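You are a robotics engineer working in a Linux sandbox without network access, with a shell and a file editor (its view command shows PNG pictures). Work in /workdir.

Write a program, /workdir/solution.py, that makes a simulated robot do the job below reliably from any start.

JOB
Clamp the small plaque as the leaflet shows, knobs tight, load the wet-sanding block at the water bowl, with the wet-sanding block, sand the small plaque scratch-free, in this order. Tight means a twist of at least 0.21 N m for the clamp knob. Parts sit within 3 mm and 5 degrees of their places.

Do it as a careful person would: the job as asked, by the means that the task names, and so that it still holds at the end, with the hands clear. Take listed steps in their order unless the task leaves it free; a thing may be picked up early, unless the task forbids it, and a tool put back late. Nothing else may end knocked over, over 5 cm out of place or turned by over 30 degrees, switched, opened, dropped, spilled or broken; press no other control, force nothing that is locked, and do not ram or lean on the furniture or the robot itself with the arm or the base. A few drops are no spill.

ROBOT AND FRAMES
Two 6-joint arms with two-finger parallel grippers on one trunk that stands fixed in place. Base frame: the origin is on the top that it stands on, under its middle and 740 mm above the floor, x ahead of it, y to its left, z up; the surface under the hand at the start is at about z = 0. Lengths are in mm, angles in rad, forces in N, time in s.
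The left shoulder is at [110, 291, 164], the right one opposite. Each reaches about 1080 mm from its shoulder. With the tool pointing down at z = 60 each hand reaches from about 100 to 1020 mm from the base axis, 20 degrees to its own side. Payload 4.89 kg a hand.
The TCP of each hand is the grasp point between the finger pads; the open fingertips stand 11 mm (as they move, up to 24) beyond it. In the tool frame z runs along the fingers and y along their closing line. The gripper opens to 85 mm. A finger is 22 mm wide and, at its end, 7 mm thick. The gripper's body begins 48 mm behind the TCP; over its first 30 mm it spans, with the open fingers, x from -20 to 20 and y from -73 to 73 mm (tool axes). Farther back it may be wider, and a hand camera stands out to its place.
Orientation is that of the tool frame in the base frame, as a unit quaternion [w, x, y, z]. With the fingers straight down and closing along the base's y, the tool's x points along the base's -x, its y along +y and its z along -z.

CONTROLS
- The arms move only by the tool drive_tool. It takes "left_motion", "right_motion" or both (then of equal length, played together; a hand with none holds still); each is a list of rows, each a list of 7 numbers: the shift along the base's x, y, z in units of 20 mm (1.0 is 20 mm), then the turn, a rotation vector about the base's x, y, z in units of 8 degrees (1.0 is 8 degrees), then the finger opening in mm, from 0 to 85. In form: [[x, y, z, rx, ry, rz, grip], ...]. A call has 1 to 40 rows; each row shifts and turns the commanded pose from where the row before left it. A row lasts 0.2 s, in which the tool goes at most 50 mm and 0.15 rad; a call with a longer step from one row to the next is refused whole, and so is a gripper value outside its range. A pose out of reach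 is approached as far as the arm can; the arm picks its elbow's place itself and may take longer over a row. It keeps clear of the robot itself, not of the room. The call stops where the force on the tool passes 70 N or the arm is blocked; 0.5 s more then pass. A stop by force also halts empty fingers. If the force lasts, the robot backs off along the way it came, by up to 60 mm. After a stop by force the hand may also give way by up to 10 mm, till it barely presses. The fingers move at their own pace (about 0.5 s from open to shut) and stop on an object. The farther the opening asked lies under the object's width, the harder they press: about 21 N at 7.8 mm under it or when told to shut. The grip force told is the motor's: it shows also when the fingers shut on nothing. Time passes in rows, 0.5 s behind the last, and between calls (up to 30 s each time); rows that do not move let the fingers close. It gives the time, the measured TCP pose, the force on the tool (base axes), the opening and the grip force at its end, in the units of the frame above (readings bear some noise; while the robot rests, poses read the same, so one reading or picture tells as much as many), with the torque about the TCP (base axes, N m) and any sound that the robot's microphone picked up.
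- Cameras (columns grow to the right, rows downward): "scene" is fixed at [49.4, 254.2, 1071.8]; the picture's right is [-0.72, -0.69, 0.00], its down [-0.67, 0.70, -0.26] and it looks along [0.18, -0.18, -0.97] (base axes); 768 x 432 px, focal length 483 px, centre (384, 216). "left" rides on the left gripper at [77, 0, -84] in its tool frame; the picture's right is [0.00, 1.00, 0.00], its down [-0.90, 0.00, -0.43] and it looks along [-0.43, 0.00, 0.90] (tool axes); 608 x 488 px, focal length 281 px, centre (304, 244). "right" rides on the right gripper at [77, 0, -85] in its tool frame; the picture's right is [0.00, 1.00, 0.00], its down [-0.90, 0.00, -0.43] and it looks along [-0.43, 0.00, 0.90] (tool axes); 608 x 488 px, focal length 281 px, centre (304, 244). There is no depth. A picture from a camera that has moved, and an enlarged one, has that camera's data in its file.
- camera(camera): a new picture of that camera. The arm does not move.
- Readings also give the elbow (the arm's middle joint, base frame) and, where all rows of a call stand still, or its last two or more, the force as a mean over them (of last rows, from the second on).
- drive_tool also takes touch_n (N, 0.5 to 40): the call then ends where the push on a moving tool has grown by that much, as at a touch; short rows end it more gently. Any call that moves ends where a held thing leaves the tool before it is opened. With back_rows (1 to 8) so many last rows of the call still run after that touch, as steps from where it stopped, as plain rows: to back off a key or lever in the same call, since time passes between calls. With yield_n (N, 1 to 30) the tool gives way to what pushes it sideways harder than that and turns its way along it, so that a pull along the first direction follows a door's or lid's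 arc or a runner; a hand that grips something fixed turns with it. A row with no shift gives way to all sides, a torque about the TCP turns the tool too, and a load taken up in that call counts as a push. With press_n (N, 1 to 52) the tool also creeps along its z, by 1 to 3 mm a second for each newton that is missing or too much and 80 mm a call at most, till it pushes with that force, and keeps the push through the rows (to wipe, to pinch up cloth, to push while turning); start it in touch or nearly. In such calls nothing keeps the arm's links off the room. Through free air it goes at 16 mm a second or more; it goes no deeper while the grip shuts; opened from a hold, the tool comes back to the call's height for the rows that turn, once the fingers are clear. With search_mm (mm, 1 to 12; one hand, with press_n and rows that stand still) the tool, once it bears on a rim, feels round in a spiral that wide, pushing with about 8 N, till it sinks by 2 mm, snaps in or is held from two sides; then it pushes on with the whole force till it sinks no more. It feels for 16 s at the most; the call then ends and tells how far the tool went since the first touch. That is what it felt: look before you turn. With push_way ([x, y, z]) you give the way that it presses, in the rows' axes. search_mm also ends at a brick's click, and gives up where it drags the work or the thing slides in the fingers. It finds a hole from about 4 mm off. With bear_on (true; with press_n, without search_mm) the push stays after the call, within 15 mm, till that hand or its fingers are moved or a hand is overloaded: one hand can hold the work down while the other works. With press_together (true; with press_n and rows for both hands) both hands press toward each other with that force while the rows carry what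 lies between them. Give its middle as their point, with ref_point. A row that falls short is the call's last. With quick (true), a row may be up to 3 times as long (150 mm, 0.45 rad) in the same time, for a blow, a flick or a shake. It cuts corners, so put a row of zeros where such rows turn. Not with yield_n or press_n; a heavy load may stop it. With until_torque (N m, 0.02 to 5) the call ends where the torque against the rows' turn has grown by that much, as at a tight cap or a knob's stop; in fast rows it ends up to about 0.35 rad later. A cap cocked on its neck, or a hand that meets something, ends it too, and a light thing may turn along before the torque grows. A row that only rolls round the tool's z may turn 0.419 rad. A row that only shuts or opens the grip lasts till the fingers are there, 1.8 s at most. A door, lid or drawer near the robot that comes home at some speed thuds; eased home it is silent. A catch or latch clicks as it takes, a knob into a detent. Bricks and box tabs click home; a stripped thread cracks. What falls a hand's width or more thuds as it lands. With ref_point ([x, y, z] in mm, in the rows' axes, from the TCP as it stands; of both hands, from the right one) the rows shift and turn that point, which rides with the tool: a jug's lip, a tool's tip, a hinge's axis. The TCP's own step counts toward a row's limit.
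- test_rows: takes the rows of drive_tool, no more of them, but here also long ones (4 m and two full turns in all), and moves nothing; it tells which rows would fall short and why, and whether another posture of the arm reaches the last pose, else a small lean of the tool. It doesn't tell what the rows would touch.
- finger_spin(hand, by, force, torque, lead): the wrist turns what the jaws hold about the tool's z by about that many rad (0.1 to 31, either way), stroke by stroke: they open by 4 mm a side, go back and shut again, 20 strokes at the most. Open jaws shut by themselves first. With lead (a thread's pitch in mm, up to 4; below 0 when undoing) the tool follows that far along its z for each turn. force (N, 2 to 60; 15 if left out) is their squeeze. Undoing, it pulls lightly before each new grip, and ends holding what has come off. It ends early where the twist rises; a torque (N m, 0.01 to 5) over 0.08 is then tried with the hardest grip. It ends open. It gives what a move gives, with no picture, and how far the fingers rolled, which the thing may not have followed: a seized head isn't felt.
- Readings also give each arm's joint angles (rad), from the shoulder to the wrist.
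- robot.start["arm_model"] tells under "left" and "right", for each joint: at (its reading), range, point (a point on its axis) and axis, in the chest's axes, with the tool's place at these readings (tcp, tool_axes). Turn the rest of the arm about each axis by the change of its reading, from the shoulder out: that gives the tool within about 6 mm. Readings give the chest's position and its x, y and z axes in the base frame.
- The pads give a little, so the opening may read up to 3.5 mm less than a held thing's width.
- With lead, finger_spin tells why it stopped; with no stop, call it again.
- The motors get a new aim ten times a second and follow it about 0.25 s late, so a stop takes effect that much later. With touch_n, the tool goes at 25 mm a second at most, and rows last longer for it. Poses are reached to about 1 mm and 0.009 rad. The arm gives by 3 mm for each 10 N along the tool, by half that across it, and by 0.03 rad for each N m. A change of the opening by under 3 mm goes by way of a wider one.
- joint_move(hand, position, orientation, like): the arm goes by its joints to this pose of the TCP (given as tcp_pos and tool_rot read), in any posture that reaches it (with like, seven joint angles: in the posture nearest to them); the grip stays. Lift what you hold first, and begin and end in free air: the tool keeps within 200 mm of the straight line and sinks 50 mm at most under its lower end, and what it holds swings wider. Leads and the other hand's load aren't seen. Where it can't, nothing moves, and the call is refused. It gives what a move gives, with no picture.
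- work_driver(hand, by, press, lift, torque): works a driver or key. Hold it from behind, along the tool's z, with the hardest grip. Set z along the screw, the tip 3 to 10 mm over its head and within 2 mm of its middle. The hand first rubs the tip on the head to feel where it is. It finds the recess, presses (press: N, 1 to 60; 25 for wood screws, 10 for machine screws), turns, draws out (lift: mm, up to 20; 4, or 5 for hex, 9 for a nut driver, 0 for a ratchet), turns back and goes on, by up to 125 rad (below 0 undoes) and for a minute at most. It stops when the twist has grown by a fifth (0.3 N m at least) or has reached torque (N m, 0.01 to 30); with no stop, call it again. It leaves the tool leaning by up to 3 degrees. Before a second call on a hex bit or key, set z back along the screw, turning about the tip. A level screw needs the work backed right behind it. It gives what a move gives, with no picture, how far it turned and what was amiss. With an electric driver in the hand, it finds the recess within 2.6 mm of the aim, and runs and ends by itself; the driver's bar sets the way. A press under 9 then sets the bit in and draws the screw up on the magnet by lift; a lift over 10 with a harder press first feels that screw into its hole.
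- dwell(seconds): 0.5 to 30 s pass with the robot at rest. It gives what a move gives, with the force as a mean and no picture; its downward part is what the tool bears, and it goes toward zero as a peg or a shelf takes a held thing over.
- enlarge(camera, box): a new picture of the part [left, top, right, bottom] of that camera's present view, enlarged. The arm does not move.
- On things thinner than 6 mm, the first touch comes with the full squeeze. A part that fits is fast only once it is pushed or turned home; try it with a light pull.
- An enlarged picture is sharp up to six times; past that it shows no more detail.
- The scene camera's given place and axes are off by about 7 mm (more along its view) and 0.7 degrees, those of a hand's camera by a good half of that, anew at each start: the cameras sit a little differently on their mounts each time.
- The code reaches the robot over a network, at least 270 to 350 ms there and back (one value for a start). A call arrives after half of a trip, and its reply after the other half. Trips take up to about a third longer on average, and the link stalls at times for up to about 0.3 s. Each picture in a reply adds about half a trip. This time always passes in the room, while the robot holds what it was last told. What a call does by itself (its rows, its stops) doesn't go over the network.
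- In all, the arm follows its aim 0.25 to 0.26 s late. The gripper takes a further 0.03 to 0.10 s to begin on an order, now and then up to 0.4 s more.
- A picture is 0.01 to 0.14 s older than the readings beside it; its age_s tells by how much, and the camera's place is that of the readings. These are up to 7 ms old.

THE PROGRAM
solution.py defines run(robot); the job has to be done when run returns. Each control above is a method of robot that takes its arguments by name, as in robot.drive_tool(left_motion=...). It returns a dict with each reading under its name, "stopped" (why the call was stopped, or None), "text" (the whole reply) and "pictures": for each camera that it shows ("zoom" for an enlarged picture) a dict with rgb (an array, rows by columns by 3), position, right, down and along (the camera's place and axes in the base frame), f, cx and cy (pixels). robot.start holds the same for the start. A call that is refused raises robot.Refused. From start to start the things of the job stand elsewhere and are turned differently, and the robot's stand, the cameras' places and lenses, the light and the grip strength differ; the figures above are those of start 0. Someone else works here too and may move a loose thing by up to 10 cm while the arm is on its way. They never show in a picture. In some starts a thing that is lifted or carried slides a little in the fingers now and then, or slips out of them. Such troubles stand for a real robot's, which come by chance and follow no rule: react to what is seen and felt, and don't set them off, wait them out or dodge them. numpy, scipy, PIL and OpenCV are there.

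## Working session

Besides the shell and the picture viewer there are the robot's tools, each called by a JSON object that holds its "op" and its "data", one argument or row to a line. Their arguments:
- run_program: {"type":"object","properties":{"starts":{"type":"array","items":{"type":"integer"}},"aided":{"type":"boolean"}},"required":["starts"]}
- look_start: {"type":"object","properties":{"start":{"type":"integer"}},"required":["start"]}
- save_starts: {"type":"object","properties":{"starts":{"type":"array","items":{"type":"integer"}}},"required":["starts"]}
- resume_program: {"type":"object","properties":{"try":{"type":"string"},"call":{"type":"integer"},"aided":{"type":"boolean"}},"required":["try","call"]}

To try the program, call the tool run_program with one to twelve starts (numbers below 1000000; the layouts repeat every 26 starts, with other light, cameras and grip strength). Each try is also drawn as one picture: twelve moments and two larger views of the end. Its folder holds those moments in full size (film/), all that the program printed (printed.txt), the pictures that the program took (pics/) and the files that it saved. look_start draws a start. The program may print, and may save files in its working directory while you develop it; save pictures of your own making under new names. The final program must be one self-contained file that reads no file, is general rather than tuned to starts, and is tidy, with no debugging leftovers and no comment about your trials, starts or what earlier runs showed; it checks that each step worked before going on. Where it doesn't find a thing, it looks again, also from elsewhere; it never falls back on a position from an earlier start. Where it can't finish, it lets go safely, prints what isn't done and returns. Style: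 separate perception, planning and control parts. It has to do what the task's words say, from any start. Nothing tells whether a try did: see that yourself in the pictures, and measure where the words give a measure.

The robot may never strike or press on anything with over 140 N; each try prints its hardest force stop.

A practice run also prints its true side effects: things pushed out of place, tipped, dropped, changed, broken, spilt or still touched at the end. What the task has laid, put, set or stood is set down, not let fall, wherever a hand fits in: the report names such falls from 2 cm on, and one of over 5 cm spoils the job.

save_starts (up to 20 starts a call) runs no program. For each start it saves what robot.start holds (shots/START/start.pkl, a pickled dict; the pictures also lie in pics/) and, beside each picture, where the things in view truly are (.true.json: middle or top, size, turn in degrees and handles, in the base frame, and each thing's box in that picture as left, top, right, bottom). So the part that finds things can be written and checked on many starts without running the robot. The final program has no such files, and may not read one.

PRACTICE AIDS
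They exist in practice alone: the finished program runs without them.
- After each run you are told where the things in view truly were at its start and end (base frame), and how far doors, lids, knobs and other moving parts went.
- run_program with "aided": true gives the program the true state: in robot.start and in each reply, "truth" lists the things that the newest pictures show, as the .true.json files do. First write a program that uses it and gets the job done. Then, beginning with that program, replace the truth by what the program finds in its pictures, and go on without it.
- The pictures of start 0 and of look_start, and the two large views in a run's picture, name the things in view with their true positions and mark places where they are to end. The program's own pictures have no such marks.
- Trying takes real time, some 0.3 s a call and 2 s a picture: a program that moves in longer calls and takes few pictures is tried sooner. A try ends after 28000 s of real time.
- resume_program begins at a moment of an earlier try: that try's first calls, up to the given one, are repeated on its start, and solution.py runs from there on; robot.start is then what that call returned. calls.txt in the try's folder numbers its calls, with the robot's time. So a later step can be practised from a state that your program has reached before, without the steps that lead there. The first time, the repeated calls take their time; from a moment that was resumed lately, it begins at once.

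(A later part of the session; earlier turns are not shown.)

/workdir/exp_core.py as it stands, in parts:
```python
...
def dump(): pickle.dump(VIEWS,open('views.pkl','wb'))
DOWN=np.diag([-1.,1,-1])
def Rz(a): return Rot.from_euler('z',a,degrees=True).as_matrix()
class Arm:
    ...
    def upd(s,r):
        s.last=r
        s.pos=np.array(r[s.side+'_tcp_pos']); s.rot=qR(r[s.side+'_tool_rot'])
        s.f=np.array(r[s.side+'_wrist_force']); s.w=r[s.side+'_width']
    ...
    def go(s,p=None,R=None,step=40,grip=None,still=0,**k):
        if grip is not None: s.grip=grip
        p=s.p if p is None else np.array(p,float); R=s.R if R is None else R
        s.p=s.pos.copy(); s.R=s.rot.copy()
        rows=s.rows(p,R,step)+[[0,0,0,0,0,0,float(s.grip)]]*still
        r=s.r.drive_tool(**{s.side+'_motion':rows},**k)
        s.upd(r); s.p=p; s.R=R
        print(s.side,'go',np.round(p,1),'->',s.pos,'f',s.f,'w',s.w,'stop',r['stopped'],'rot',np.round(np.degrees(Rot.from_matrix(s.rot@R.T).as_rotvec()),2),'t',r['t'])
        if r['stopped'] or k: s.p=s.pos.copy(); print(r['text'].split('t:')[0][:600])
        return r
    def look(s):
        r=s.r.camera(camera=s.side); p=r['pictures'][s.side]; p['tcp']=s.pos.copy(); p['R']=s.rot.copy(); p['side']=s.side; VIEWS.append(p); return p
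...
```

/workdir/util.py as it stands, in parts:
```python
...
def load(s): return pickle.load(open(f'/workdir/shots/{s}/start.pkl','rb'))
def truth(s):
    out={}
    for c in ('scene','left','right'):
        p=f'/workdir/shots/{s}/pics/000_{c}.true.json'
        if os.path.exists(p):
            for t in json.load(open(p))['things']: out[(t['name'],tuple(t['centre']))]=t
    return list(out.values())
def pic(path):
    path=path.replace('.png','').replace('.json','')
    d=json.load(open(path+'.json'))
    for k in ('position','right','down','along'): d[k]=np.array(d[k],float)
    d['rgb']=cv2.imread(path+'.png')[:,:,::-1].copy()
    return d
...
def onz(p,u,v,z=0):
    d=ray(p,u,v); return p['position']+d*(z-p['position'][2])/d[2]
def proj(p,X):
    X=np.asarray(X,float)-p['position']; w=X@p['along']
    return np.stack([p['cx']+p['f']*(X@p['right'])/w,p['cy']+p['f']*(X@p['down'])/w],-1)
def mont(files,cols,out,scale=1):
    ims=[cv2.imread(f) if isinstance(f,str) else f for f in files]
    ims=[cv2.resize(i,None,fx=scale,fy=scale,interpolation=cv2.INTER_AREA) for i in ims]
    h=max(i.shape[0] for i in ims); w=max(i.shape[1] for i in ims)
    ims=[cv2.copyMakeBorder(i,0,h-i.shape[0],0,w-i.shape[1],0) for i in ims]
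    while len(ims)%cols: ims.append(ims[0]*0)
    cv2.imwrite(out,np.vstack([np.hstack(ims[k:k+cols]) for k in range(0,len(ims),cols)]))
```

```bash
cd /workdir; python3 -c "
from util import *
V=pickle.load(open('runs/008_start0/views.pkl','rb'))
print(len(V),[ (i,round(v['f'])) for i,v in enumerate(V)])
mont([V[i]['rgb'][:,:,::-1] for i in (0,3,9,11,15,17,21,23,27,33,36,39)],4,'v/a.png',0.8)"
```

```text
40 [(0, 281), (1, 281), (2, 281), (3, 281), (4, 281), (5, 281), (6, 281), (7, 281), (8, 281), (9, 1148), (10, 281), (11, 1148), (12, 281), (13, 1140), (14, 281), (15, 880), (16, 281), (17, 905), (18, 281), (19, 886), (20, 281), (21, 2079), (22, 281), (23, 2048), (24, 281), (25, 2079), (26, 281), (27, 1140), (28, 281), (29, 1155), (30, 281), (31, 1155), (32, 281), (33, 1153), (34, 281), (35, 281), (36, 281), (37, 281), (38, 281), (39, 281)]
```

View /workdir/v/a.png

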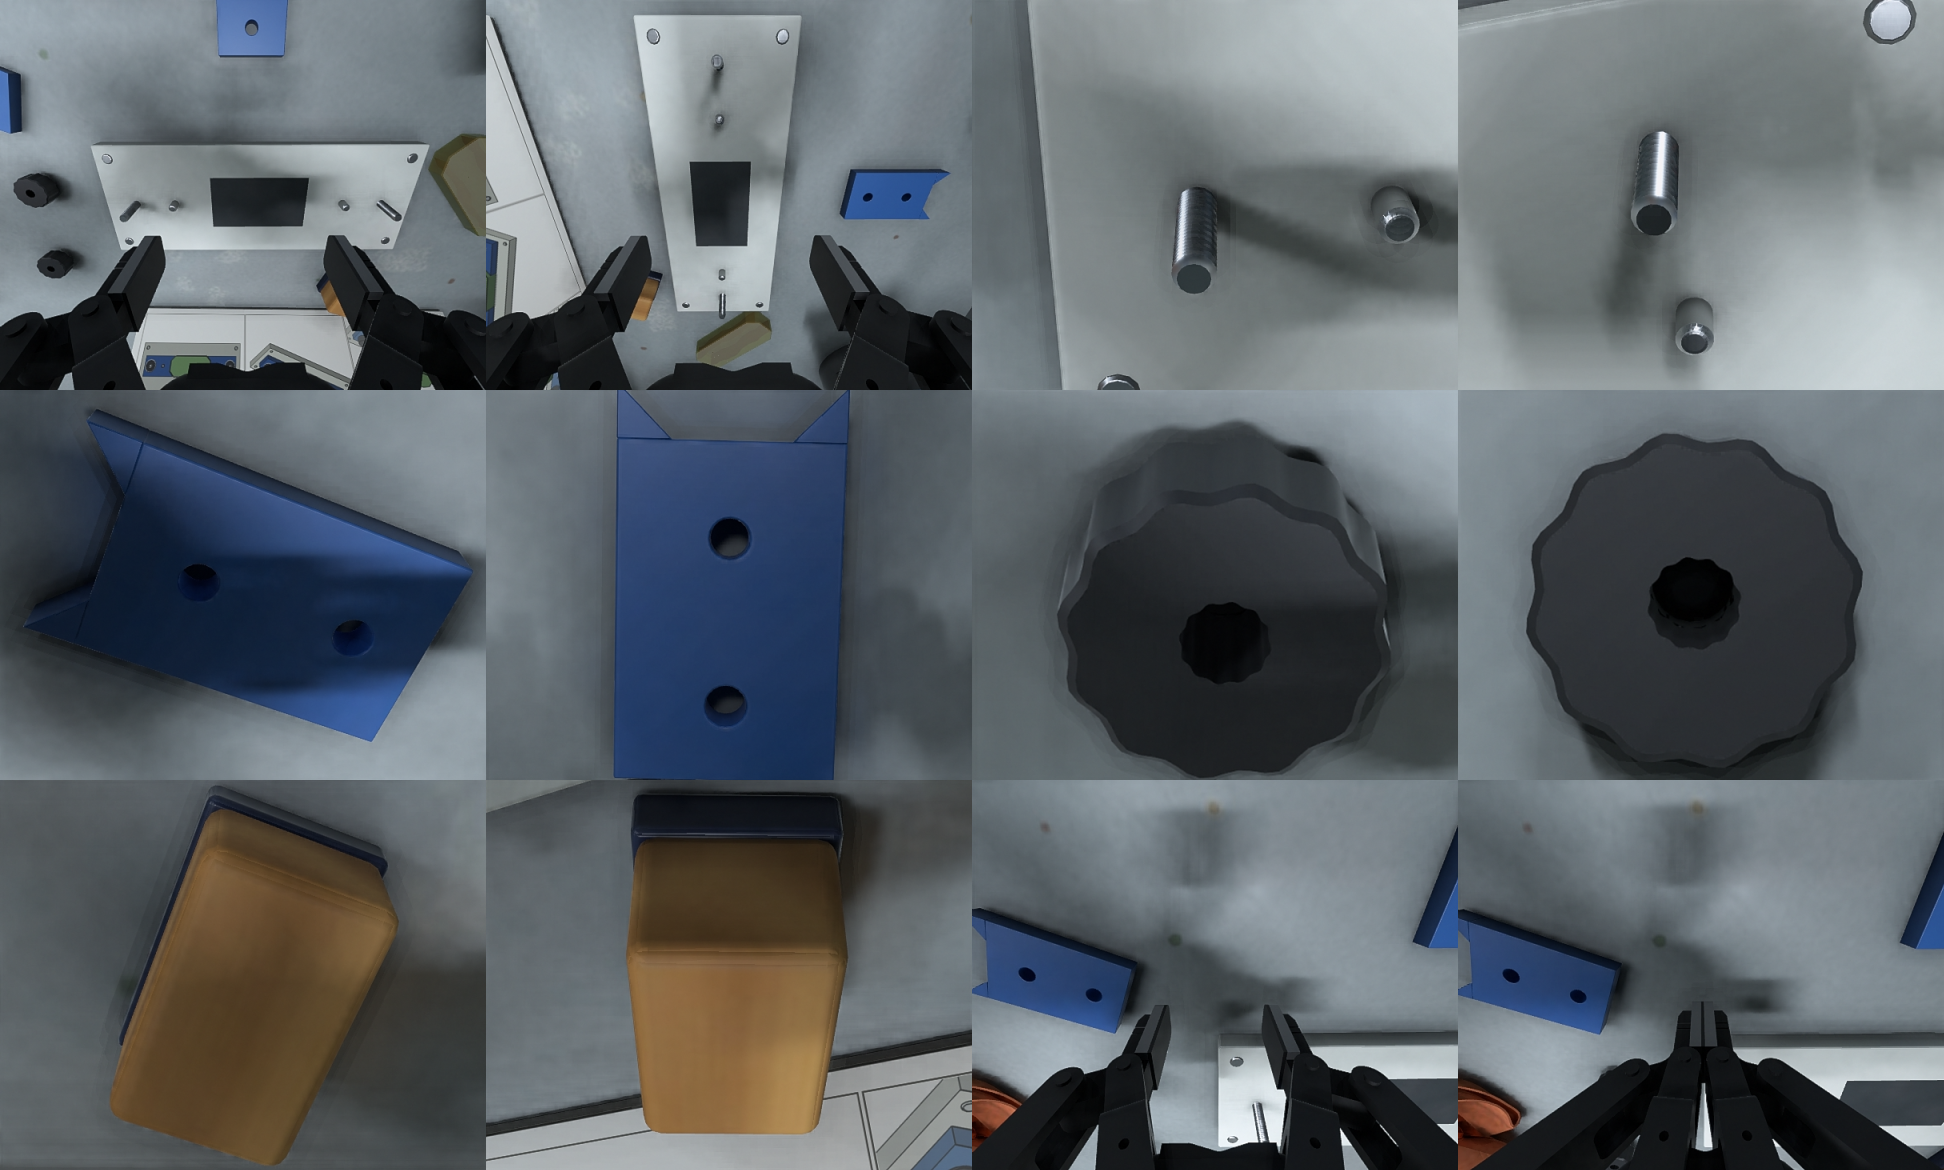

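```bash
cd /workdir; cat > meas.py <<'EOF'
from util import *
from scipy.optimize import least_squares
from scipy.ndimage import map_coordinates
from scipy.spatial.transform import Rotation as Rot
V=pickle.load(open('runs/008_start0/views.pkl','rb'))
def cam(p,d):
    A=np.array([p['right'],p['down'],p['along']]).T
    u,_,vt=np.linalg.svd(A); A=u@vt
    q=dict(p); q['position']=p['position']+A@d[:3]; B=A@Rot.from_rotvec(d[3:6]).as_matrix()
    q['right'],q['down'],q['along']=B.T; return q
def W(pose,P):
    c,s=np.cos(pose[2]),np.sin(pose[2]); P=np.asarray(P,float)
    return np.stack([pose[0]+c*P[...,0]-s*P[...,1],pose[1]+s*P[...,0]+c*P[...,1],P[...,2]],-1)
def edges(p,g,X,T,reach,sign):
    uv=proj(p,X); t=proj(p,X+T*.1)-uv; t/=np.linalg.norm(t,axis=1)[:,None]; n=np.stack([t[:,1],-t[:,0]],1)
    s=np.arange(-reach,reach+.01,.25)
    pts=uv[:,None]+n[:,None]*s[None,:,None]
    v=map_coordinates(g,[pts[...,1]-.5,pts[...,0]-.5],order=3,mode='nearest')
    d=np.gradient(v,axis=1); d=np.abs(d) if sign==0 else d*sign
    k=d.argmax(1); w=np.clip(d-d.max(1)[:,None]*.5,0,None)*(np.abs(np.arange(len(s))[None]-k[:,None])<10)
    return uv+n*((w*s).sum(1)/w.sum(1))[:,None],n,d.max(1)
def rect(a,b,z,n=12):
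    C=np.array([[a,b],[-a,b],[-a,-b],[a,-b]]); X=[];T=[]
    for i in range(4):
        for f in np.linspace(.1,.9,n):
            X.append([*(C[i]*(1-f)+C[(i+1)%4]*f),z]); T.append([*(C[(i+1)%4]-C[i]),0])
    T=np.array(T,float); return np.array(X),T/np.linalg.norm(T,axis=1)[:,None]
if __name__=='__main__':
    p=V[0]; print([onz(p,u/.8,v/.8,16) for u,v in ((210,178),(308,178),(304,226),(213,226),(93,145),(429,145),(120,248))])
    x=np.array([0,0,0,0,0,0,288,97,np.pi/2,45,28,16.,0,0])
    for reach in (10,6,3,2):
        obs=[]
        for p in V[:8]:
            g=cv2.GaussianBlur(p['rgb'].mean(2),(0,0),.7)
            X,T=rect(*x[9:12]); Xw=W(x[6:9],X); Tw=W([0,0,x[8]],T)
            obs.append(edges(cam(p,x),g,Xw,Tw,reach,0))
        def res(x,free=False):
            X,T=rect(*x[9:12]); Xw=W(x[6:9],X); out=[]
            for p,o in zip(V[:8],obs):
                q=cam(p,x); q['f']=q['f']*(1+x[12]); uv=proj(q,Xw)
                out.append(((uv-o[0])*o[1]).sum(1)+x[13])
            return np.concatenate(out+[[x[12]*1e5]])
        r=least_squares(res,x,loss='soft_l1',f_scale=.3); x=r.x
        print(np.round(x,4),np.std(r.fun))
    print(np.round(r.fun[:-1].reshape(8,4,12).mean(2),2))
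    print(np.sqrt(np.diag(np.linalg.inv(r.jac.T@r.jac))).round(4)*.2)
    np.save('cal0.npy',x)
EOF
python3 meas.py
```

```text
[array([267.65636885,  56.78866763,  16.        ]), array([267.62467951, 151.84447535,  16.        ]), array([322.60455233, 154.24572931,  16.        ]), array([322.72917513,  56.49805613,  16.        ]), array([235.58358185, -47.91182781,  16.        ]), array([235.64914105, 257.60479132,  16.        ]), array([352.32192838, -50.65599439,  16.        ])]
[ 7.703400e+00  8.552300e+00 -1.549000e+01  3.610000e-02 -3.110000e-02
 -2.380000e-02  2.958767e+02  1.002245e+02  1.596300e+00  4.754650e+01
  3.189580e+01  1.567490e+01  0.000000e+00  2.241700e+00] 4.140130850918888
[-1.594200e+00  2.704100e+00  3.004200e+00  1.140000e-02  6.000000e-03
 -1.910000e-02  2.959697e+02  1.005181e+02  1.594400e+00  4.399520e+01
  2.820300e+01  1.500980e+01  0.000000e+00  5.849000e-01] 2.4905983438899186
[-2.345500e+00  9.333000e-01  6.579400e+00  2.400000e-03  9.500000e-03
 -6.600000e-03  2.960452e+02  1.005660e+02  1.582200e+00  4.337330e+01
  2.750930e+01  1.525070e+01 -0.000000e+00  3.114000e-01] 0.9265535605945381
[-2.210600e+00 -1.398000e-01  7.932300e+00 -2.900000e-03  8.800000e-03
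 -5.600000e-03  2.959997e+02  1.006461e+02  1.581300e+00  4.297860e+01
  2.704250e+01  1.536620e+01 -0.000000e+00 -6.470000e-02] 0.5398467524312961
[[ 0.02  0.03 -0.04 -0.02]
 [-0.08 -0.13 -0.07  0.17]
 [-0.03  0.02 -0.16 -0.03]
 [-0.14  0.08  0.06  0.08]
 [-0.03  0.01  0.16 -0.25]
 [ 0.14  0.09  0.12  0.18]
 [ 0.14  0.11 -0.03  0.22]
 [-0.03 -0.2  -0.06 -0.38]]
[0.27192 0.27546 1.18354 0.00136 0.0013  0.0031  0.05848 0.07106 0.0033
 0.30924 0.22954 0.06768 0.      0.15174]
```

```bash
cd /workdir; sed -i 's/288,97,np.pi\/2,45,28,16./295,102,np.pi\/2,46,28,16./; s/(10,6,3,2)/(14,10,10,6,6,3,3,2,2)/' meas.py; python3 meas.py | tail -17
```

```text
[-2.098500e+00 -1.236800e+00  5.248200e+00 -8.400000e-03  8.100000e-03
 -8.100000e-03  2.960315e+02  1.043227e+02  1.582900e+00  4.688970e+01
  2.722390e+01  1.546630e+01 -0.000000e+00 -2.991000e-01] 0.14363029562398077
[-2.098500e+00 -1.236800e+00  5.248200e+00 -8.400000e-03  8.100000e-03
 -8.100000e-03  2.960315e+02  1.043227e+02  1.582900e+00  4.688970e+01
  2.722390e+01  1.546630e+01 -0.000000e+00 -2.991000e-01] 0.14363029562398077
[[-0.1  -0.02  0.11  0.06]
 [ 0.01 -0.11 -0.08 -0.12]
 [-0.07 -0.01 -0.11 -0.23]
 [-0.15  0.04  0.08 -0.03]
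 [-0.02  0.11  0.1   0.24]
 [ 0.14  0.15  0.01 -0.12]
 [ 0.1   0.09 -0.04  0.02]
 [ 0.08 -0.22 -0.07  0.11]]
[2.45220e-01 1.76580e-01 1.02872e+00 8.40000e-04 1.14000e-03 2.38000e-03
 5.24200e-02 7.51600e-02 2.56000e-03 2.89440e-01 2.01520e-01 6.19400e-02
 0.00000e+00 1.25900e-01]
```

```bash
cd /workdir; cat > meas2.py <<'EOF'
from meas import *
np.set_printoptions(suppress=True,linewidth=200)
x=np.r_[np.load('cal0.npy'),152,58,15.,0]
def fingers(uv): return (uv[:,1]<285)|((np.abs(uv[:,0]-304)<92)&(uv[:,1]<440))
idx=[0,1,2,3,4,5,6,7,8,10,12]
for reach in (8,6,4,3,2,2,2):
    obs=[]
    for i in idx:
        p=V[i]; g=cv2.GaussianBlur(p['rgb'].mean(2),(0,0),.7); o=[]
        for k,dims in enumerate((x[9:12],x[14:17])):
            X,T=rect(*dims,24); Xw=W(x[6:9],X); Tw=W([0,0,x[8]],T); q=cam(p,x)
            e=edges(q,g,Xw,Tw,reach,0); ok=fingers(e[0])&(e[0]>5).all(1)&(e[0][:,0]<603)&(e[2]>1)
            N=np.cross(Tw,[0,0,1]); facing=((q['position']-Xw)*N).sum(1)>0
            if k: ok&=~facing
            o.append((e[0],e[1],ok))
        obs.append(o)
    def res(x):
        out=[]
        for i,o in zip(idx,obs):
            q=cam(V[i],x); q['f']=q['f']*(1+x[12])
            for k,dims in enumerate((x[9:12],x[14:17])):
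                uv=proj(q,W(x[6:9],rect(*dims,24)[0]))
                out.append((((uv-o[k][0])*o[k][1]).sum(1)+x[13 if k==0 else 17])*o[k][2])
        return np.concatenate(out+[[x[12]*1e5]])
    r=least_squares(res,x,loss='cauchy',f_scale=.3); x=r.x
print(np.round(x,4),np.std(r.fun))
print(np.round(r.fun[:-1].reshape(-1,8,24).mean(2),2))
print(np.sqrt(np.diag(np.linalg.inv(r.jac.T@r.jac))).round(4)*.2)
np.save('cal1.npy',x)
def rectify(p,pose,z,xr,yr,s=8):
    xs,ys=np.meshgrid(np.arange(*xr,1/s),np.arange(*yr,1/s)); uv=proj(p,W(pose,np.stack([xs,ys,xs*0+z],-1))).astype('float32')-.5
    return cv2.remap(p['rgb'][:,:,::-1].copy(),uv[...,0],uv[...,1],cv2.INTER_CUBIC)
EOF
python3 meas2.py
```

```text
[ -1.0872  -1.2736   1.822   -0.0084   0.0032   0.0032 296.334  104.4169   1.571   47.8738  27.8665  15.5022  -0.      -0.0231 154.1509  59.0557  14.3169  -0.6045] 0.26393315456278277
[[-0.1  -0.01  0.16 -0.05  0.    0.2   0.16 -0.39]
 [ 0.1  -0.29 -0.14  0.02 -0.14 -0.06  0.02 -0.5 ]
 [-0.04 -0.06 -0.12 -0.2   0.13 -0.07 -0.21 -0.27]
 [-0.22 -0.01  0.11  0.01 -0.3   0.17  0.02 -0.22]
 [ 0.06  0.06  0.05  0.19  0.23  0.27  0.06  0.  ]
 [ 0.15  0.04 -0.03 -0.05  0.03  0.61 -0.09  0.  ]
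 [ 0.02  0.14  0.17  0.13 -0.15  0.32  0.17  0.  ]
 [ 0.18 -0.4   0.03  0.35  0.   -0.2   0.33  0.04]
 [-0.17 -0.24  0.43  0.06  0.   -0.13  0.19  0.  ]
 [-0.14  0.06 -0.1  -0.18 -0.11  0.   -0.19  0.  ]
 [ 0.07  0.08 -0.22  0.    0.1   0.13 -0.05  0.  ]]
[0.04324 0.07134 0.05184 0.00032 0.00018 0.00018 0.01116 0.01168 0.00022 0.03856 0.03942 0.04424 0.      0.05146 0.0636  0.06462 0.07174 0.09724]
```

```bash
cd /workdir; python3 - <<'EOF'
exec(open('meas2.py').read())
def res2(x,mode):
    out=[]
    for j,(i,o) in enumerate(zip(idx,obs)):
        d=x[:6].copy()
        if mode==2: d+=x[21+6*j:27+6*j]
        q=cam(V[i],d); q['f']=q['f']*(1+x[12])
        for k,dims in enumerate((x[9:12],x[14:17])):
            uv=proj(q,W(x[6:9],rect(*dims,24)[0])); c=np.array([304,244]); rr=(((uv-c)/281)**2).sum(1)[:,None]
            uv=c+(uv-c)*(1+x[18]*rr)+x[19:21]
            out.append((((uv-o[k][0])*o[k][1]).sum(1)+x[13 if k==0 else 17])*o[k][2])
    if mode==2: out.append(x[21:]*np.tile([5,5,5,1000,1000,1000],len(idx)))
    return np.concatenate(out)
for mode in (1,2):
    r=least_squares(res2,np.r_[x,0,0,0,np.zeros(66*(mode==2))],loss='cauchy',f_scale=.3,args=(mode,))
    print(mode,np.round(r.x[:21],4),np.std(r.fun))
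    print(np.round(r.fun[:len(idx)*192].reshape(-1,8,24).mean(2),2))
print(np.round(r.x[21:].reshape(-1,6),4))
EOF
```

```text
[ -1.0872  -1.2736   1.822   -0.0084   0.0032   0.0032 296.334  104.4169   1.571   47.8738  27.8665  15.5022  -0.      -0.0231 154.1509  59.0557  14.3169  -0.6045] 0.26393315456278277
[[-0.1  -0.01  0.16 -0.05  0.    0.2   0.16 -0.39]
 [ 0.1  -0.29 -0.14  0.02 -0.14 -0.06  0.02 -0.5 ]
 [-0.04 -0.06 -0.12 -0.2   0.13 -0.07 -0.21 -0.27]
 [-0.22 -0.01  0.11  0.01 -0.3   0.17  0.02 -0.22]
 [ 0.06  0.06  0.05  0.19  0.23  0.27  0.06  0.  ]
 [ 0.15  0.04 -0.03 -0.05  0.03  0.61 -0.09  0.  ]
 [ 0.02  0.14  0.17  0.13 -0.15  0.32  0.17  0.  ]
 [ 0.18 -0.4   0.03  0.35  0.   -0.2   0.33  0.04]
 [-0.17 -0.24  0.43  0.06  0.   -0.13  0.19  0.  ]
 [-0.14  0.06 -0.1  -0.18 -0.11  0.   -0.19  0.  ]
 [ 0.07  0.08 -0.22  0.    0.1   0.13 -0.05  0.  ]]
[0.04324 0.07134 0.05184 0.00032 0.00018 0.00018 0.01116 0.01168 0.00022 0.03856 0.03942 0.04424 0.      0.05146 0.0636  0.06462 0.07174 0.09724]
1 [ -0.9685  -0.9904   2.7616  -0.0103   0.0039   0.0025 296.2916 104.4112   1.5716  47.8801  27.8638  15.5236  -0.0048  -0.0261 153.6901  58.6354  14.2826  -1.188   -0.0008   0.3628   0.982 ] 0.24852860331886903
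[[-0.04  0.01  0.11 -0.03  0.    0.28  0.04 -0.23]
 [ 0.09 -0.31 -0.13  0.04 -0.13  0.    0.06 -0.22]
 [-0.04 -0.02 -0.08 -0.25  0.11 -0.14 -0.24 -0.27]
 [-0.27  0.02  0.2  -0.04 -0.38  0.05  0.09 -0.24]
 [ 0.07 -0.02  0.02  0.21  0.22  0.24 -0.02  0.07]
 [ 0.13 -0.06 -0.01 -0.07  0.    0.52 -0.06  0.  ]
 [-0.05  0.03  0.19 -0.04 -0.17  0.05  0.24  0.  ]
 [ 0.22 -0.39 -0.06  0.33  0.   -0.16  0.08  0.03]
 [-0.09 -0.24  0.32  0.16  0.   -0.03  0.14  0.  ]
 [-0.06  0.06 -0.06  0.06 -0.04  0.   -0.17  0.  ]
 [-0.01  0.31 -0.31  0.    0.12  0.11 -0.05  0.  ]]
2 [ -1.2746  -0.3879   1.6513  -0.0067   0.0051   0.0016 296.1553 104.7357   1.5722  48.1041  28.0809  15.3158  -0.0019   0.1401 154.7626  59.4846  14.4837  -0.1549  -0.0014   0.3264   1.0489] 0.22522335036711716
[[-0.03  0.   -0.    0.07  0.    0.03 -0.03 -0.03]
 [ 0.06  0.   -0.07 -0.   -0.1   0.01  0.02 -0.07]
 [-0.11 -0.02  0.05 -0.03  0.12 -0.   -0.06 -0.07]
 [-0.04 -0.    0.    0.08 -0.04  0.01 -0.06 -0.13]
 [-0.05  0.01  0.05  0.04  0.16 -0.04 -0.02 -0.06]
 [ 0.04 -0.14  0.05 -0.04 -0.07  0.12  0.    0.  ]
 [ 0.04 -0.09  0.04 -0.05 -0.18 -0.22 -0.07  0.  ]
 [ 0.06  0.01 -0.05  0.05  0.   -0.09  0.12 -0.06]
 [ 0.01  0.03  0.03  0.02  0.   -0.02  0.01  0.  ]
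 [-0.04  0.03  0.01  0.02  0.03  0.   -0.03  0.  ]
 [-0.04  0.    0.    0.    0.05  0.02 -0.02  0.  ]]
[[-0.0059 -0.0032  0.0091  0.      0.0013  0.0001]
 [ 0.0227  0.027  -0.0364 -0.0001  0.0006  0.0009]
 [ 0.0098 -0.0044 -0.2245 -0.0019  0.001  -0.0001]
 [ 0.3388 -0.0158 -0.0129 -0.0022 -0.0001  0.0001]
 [ 0.0079 -0.0151  0.1511  0.0002  0.0001 -0.    ]
 [-0.0274 -0.0072  0.0124  0.0006 -0.0002 -0.0001]
 [-0.0151 -0.2459 -0.0192  0.     -0.0009 -0.0001]
 [-0.0162  0.0308  0.0388 -0.     -0.      0.0016]
 [-0.0137 -0.0306  0.4071  0.0005 -0.0002 -0.0002]
 [ 0.009   0.0185 -0.5309 -0.0001 -0.      0.0001]
 [ 0.0153  0.02    0.0005 -0.0001  0.0001 -0.    ]]
```

```bash
cd /workdir; cat > meas3.py <<'EOF'
from meas import *
np.set_printoptions(suppress=True,linewidth=200,precision=2)
x=np.load('cal1.npy')
def rectify(p,pose,z,xr,yr,s=8,grid=10):
    xs,ys=np.meshgrid(np.arange(*xr,1/s),np.arange(*yr,1/s)); uv=proj(p,W(pose,np.stack([xs,ys,xs*0+z],-1))).astype('float32')-.5
    im=cv2.remap(p['rgb'][:,:,::-1].copy(),uv[...,0],uv[...,1],cv2.INTER_CUBIC)
    im=(255*(im/255.)**.6).astype('uint8')
    for gx in range(int(np.ceil(xr[0]/grid))*grid,xr[1],grid):
        cv2.putText(im,str(gx),(int((gx-xr[0])*s),12),0,.4,(0,255,255))
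        for gy in range(int(np.ceil(yr[0]/grid))*grid,yr[1],grid):
            cv2.circle(im,(int((gx-xr[0])*s),int((gy-yr[0])*s)),1,(0,0,255),-1)
    return im
def tri(ps):
    A=0;b=0
    for p,u,v in ps:
        d=ray(p,u,v); d/=np.linalg.norm(d); M=np.eye(3)-np.outer(d,d); A=A+M; b=b+M@p['position']
    return np.linalg.solve(A,b)
def loc(P): 
    d=P-[x[6],x[7],0]; return W([0,0,-x[8]],d)
if __name__=='__main__':
    a,b=cam(V[9],x),cam(V[11],x)
    print('stud',loc(tri([(a,(1194-972)/.8,279/.8),(b,(1654-1458)/.8,220/.8)])))
    print('pin',loc(tri([(a,(1399-972)/.8,227/.8),(b,(1694-1458)/.8,340/.8)])))
    ims=[rectify(cam(V[i],x),[185,-153,np.radians(68)],12,(-50,50),(-32,32),6) for i in (15,17,19)]
    ims+=[rectify(cam(V[i],x),x[6:9],z,(-145,-85),(-20,20),10,5) for i,z in ((9,15),(11,15),(13,15))]
    ims+=[rectify(cam(V[i],x),[406,215,np.radians(159)],z,(-40,40),(-26,26),7,5) for i,z in ((27,42),(33,42),(33,0))]
    mont(ims,3,'v/a.png')
EOF
python3 meas3.py
```

```text
stud [-123.75    0.12   45.47]
pin [-84.88  -0.12  25.55]
```

View /workdir/v/a.png

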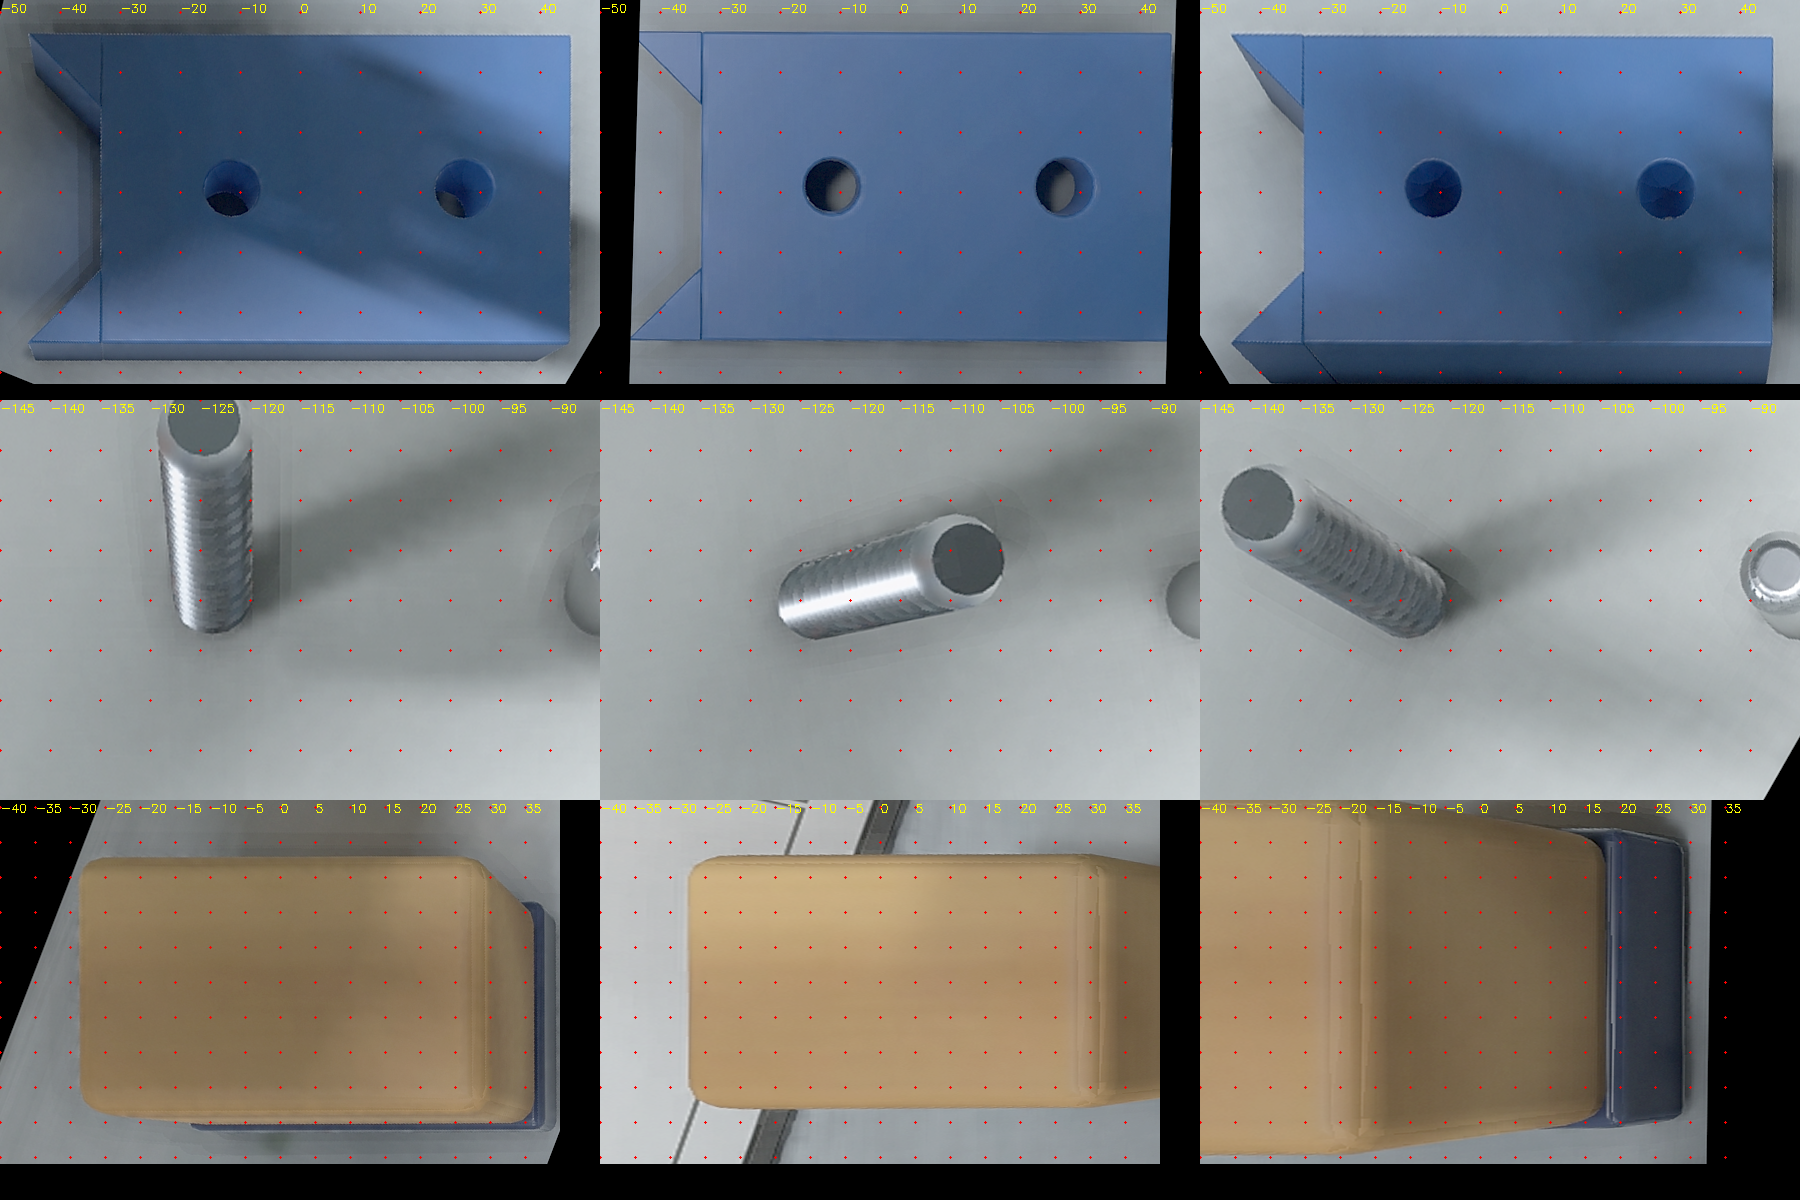

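```bash
cd /workdir; python3 -c "
from util import *
S=set()
for s in range(26):
    for t in truth(s):
        if 'size' in t: S.add((t['name'],tuple(t['size'])))
print(S)"
cat >> exp_core.py <<'EOF'
def msg(r): return ' | '.join(l for l in r['text'].split('\n') if not l.startswith(('left_','right_','chest','t:')) and 'joints allow' not in l)
def settle(A,p,R,tol=.45):
    for i in range(8):
        A.go(p,R)
        if np.linalg.norm(A.pos[:2]-np.array(p)[:2])<tol: break
def show(A,r,tag=''):
    A.upd(r); print(tag,A.pos,'f',A.f,'m',r[A.side+'_moment'],'w',A.w,r[A.side+'_finger_force'],'t',r['t'],msg(r))
def still(A,n=2,grip=None,**k):
    if grip is not None: A.grip=grip
    r=A.r.drive_tool(**{A.side+'_motion':[[0,0,0,0,0,0,float(A.grip)]]*n},**k); show(A,r,'still'); return r
EOF
sed -i "s/        if r\['stopped'\] or k: .*/        if r['stopped'] or k: print('    ',msg(r))/; s/'stop',r\['stopped'\],//" exp_core.py
cat exp_core.py > solution.py; cat >> solution.py <<'EOF'
def run(robot):
    L=Arm(robot,'left'); R=Arm(robot,'right')
    J=np.array([296.3,104.4])
    R.go([400,-50,300])
    def jaw(c,yaw,sgn,psi,psi2):
        R.go([*c,120],Rz(psi)@DOWN,grip=70)
        settle(R,[*c,40],Rz(psi)@DOWN,1)
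        R.go([*c,23],step=10)
        g=R.pos.copy(); still(R,1,0); still(R,2)
        R.go([*c,90]); R.look()
        u=np.array([np.cos(np.radians(yaw)),np.sin(np.radians(yaw))])
        off=(g[:2]-c)@u
        t=J+np.array([0,sgn*(123.75-27.5+off)])
        R.go([*((c+t)/2),90],Rz((psi+psi2)/2)@DOWN)
        R.go([*t,90],Rz(psi2)@DOWN)
        settle(R,[*t,g[2]+50],Rz(psi2)@DOWN); R.look()
        R.go([*t,g[2]+10],step=4,touch_n=8)
        still(R,3); R.look()
        still(R,1,68); R.go([*t,120]); R.look()
    jaw(np.array([185.6,-153.3]),68,-1,68,-90)
    jaw(np.array([120,96.]),0,1,0,90)
    c=np.array([281,-119.]); t=J+[0,-123.75]
    R.go([*c,120],DOWN,grip=55); settle(R,[*c,50],DOWN); R.go([*c,30.5],step=5); g=R.pos.copy(); still(R,1,0); still(R,2)
    R.go([*c,100]); R.look(); R.go([*t,100]); settle(R,[*t,g[2]+50],DOWN); R.look()
    R.go([*t,g[2]+20],step=3,touch_n=5); still(R,3); R.look()
    for i in range(6):
        r=robot.finger_spin(hand='right',by=31,force=15,torque=.3,lead=1.25); show(R,r,'spin'); R.look()
        if r['stopped']: break
    R.grip=60; R.go(R.pos+[0,0,60]); R.look()
    dump()
EOF
```

```text
{('water bowl', (140.0, 136.0, 45.0)), ('clamp knob', (32.0, 32.0, 20.0)), ('small plaque', (124.0, 52.0, 18.0)), ('sanding leaflet', (420.0, 193.0, 265.0)), ('wet-sanding block', (62.0, 40.0, 42.0)), ('jig jaw', (91.0, 52.0, 12.0))}
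```

{"op": "run_program", "data": {
  "starts": [0]
}}

```text
start 0: the program ran to its end; ended at 113 s after 75 calls; force stops 0; side effects: none; picture: runs/009_start0/film.png
truly, at the start (base frame, mm): small plaque middle [282.0, 331.0, 9.0], turned 44.0 degrees; jig jaw middle [185.0, -153.0, 6.0], turned 68.0 degrees; jig jaw middle [120.0, 96.0, 6.0], turned 0.0 degrees; clamp knob middle [281.0, -119.0, 10.0], turned 140.0 degrees; clamp knob middle [378.0, -134.0, 10.0], turned 137.0 degrees; wet-sanding block middle [406.0, 215.0, 21.0], turned 159.0 degrees; water bowl middle [343.0, 492.0, 22.0], turned -76.0 degrees; sanding leaflet middle [564.0, 157.0, 133.0], turned -91.0 degrees
truly, at the end (base frame, mm): small plaque middle [282.0, 331.0, 9.0], turned 44.0 degrees; jig jaw middle [296.0, 8.0, 22.0], turned -89.0 degrees; jig jaw middle [295.0, 201.0, 22.0], turned 90.0 degrees; clamp knob middle [309.0, -24.0, 43.0], turned 72.0 degrees; clamp knob middle [378.0, -134.0, 10.0], turned 137.0 degrees; wet-sanding block middle [406.0, 215.0, 21.0], turned 159.0 degrees; water bowl middle [343.0, 492.0, 22.0], turned -76.0 degrees; sanding leaflet middle [564.0, 157.0, 133.0], turned -91.0 degrees; orange t-shirt middle [353.0, -317.0, 31.0]
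4 -1.1] w 55.1 rot [-0.34 -0.23 -0.11] t 65.8
right go [ 281. -119.   50.] -> [ 281.5 -119.5   50.1] f [ 0.7 -0.4  0.5] w 55.1 rot [ 0.46 -0.23 -0.11] t 66.9
right go [ 281. -119.   50.] -> [ 281.5 -119.6   49.1] f [0.9 1.  0.2] w 55.1 rot [ 0.    0.23 -0.11] t 67.9
right go [ 281. -119.   50.] -> [ 281.6 -119.5   49.2] f [0.8 0.2 0.1] w 55.1 rot [ 0.    0.23 -0.11] t 69.0
right go [ 281. -119.   50.] -> [ 280.2 -119.6   50.2] f [ 0.2 -1.4 -0.1] w 55.1 rot [-0.34 -0.23  0.34] t 70.0
right go [ 281. -119.   50.] -> [ 280.8 -118.9   50.2] f [-0.4  0.3  0.3] w 55.1 rot [ 0.    0.23 -0.11] t 71.0
right go [ 281.  -119.    30.5] -> [ 280.4 -119.1   30.5] f [0.1 0.  0.3] w 55.1 rot [ 0.34 -0.11 -0.11] t 72.7
still [ 280.4 -119.1   30.5] f [0.7 0.2 0.8] m [-0.01, 0.0, 0.0] w 31.6 20.6 t 74.1 
still [ 280.4 -119.1   30.5] f [ 0.3  0.  -0.1] m [-0.04, -0.02, -0.01] w 31.6 20.4 t 75.4 
right go [ 281. -119.  100.] -> [ 281.6 -118.6  100.5] f [0.4 0.3 0.2] w 31.6 rot [-0.23 -0.34 -0.11] t 76.6
right go [296.3 -19.3 100. ] -> [295.4 -18.4  98.9] f [ 0.2  0.5 -1. ] w 31.6 rot [-0.23  0.23  0.34] t 78.6
right go [296.3 -19.3  80.5] -> [296.6 -20.2  81.3] f [ 0.1 -0.2 -0.2] w 31.6 rot [ 0.34 -0.23  0.23] t 79.7
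right go [296.3 -19.3  80.5] -> [296.6 -18.7  80.4] f [-0.3 -0.2 -0.6] w 31.6 rot [-0.11  0.11 -0.34] t 80.7
right go [296.3 -19.3  80.5] -> [296.6 -20.3  80.3] f [ 0.  -0.4 -0.2] w 31.6 rot [-0.11  0.11  0.23] t 81.7
right go [296.3 -19.3  80.5] -> [296.7 -19.   80.3] f [-0.8  0.3 -0.6] w 31.6 rot [ 0.23 -0.11 -0.11] t 82.8
right go [296.3 -19.3  80.5] -> [295.7 -19.7  81.3] f [-0.3  0.1 -0.8] w 31.6 rot [ 0.11 -0.11 -0.11] t 83.8
right go [296.3 -19.3  80.5] -> [296.6 -18.9  80.3] f [-0.3 -0.4 -1.1] w 31.6 rot [-0.23  0.34 -0.11] t 84.9
right go [296.3 -19.3  80.5] -> [296.5 -19.   80.2] f [-0.7  0.  -0.3] w 31.6 rot [ 0.11 -0.11  0.34] t 85.9
right go [296.3 -19.3  50.5] -> [296.6 -19.1  76.5] f [-0.4 -0.9  0.3] w 31.6 rot [ 0.11 -0.11  0.34] t 87.9
     stopped in row 3 (right hand): the force on the tool changed by as much as was asked; the commanded pose now lies on the row's line, as far along as the tool got
still [296.6 -19.   76.5] f [ 0.  -0.3  1.1] m [-0.02, -0.01, -0.01] w 31.6 21.2 t 89.3 
spin [306.4 -26.5  85.4] f [ 0.3 -0.2 -0.7] m [0.01, -0.01, 0.01] w 0.0 12.2 t 109.2 fingers rolled: 1.92 | strokes: 2 | stopped: the grip shut on nothing
right go [306.4 -26.5 145.4] -> [306.5 -26.8 147.2] f [ 0.3 -0.6 -0.2] w 60.4 rot [-0.23  0.   -0.11] t 112.4
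```

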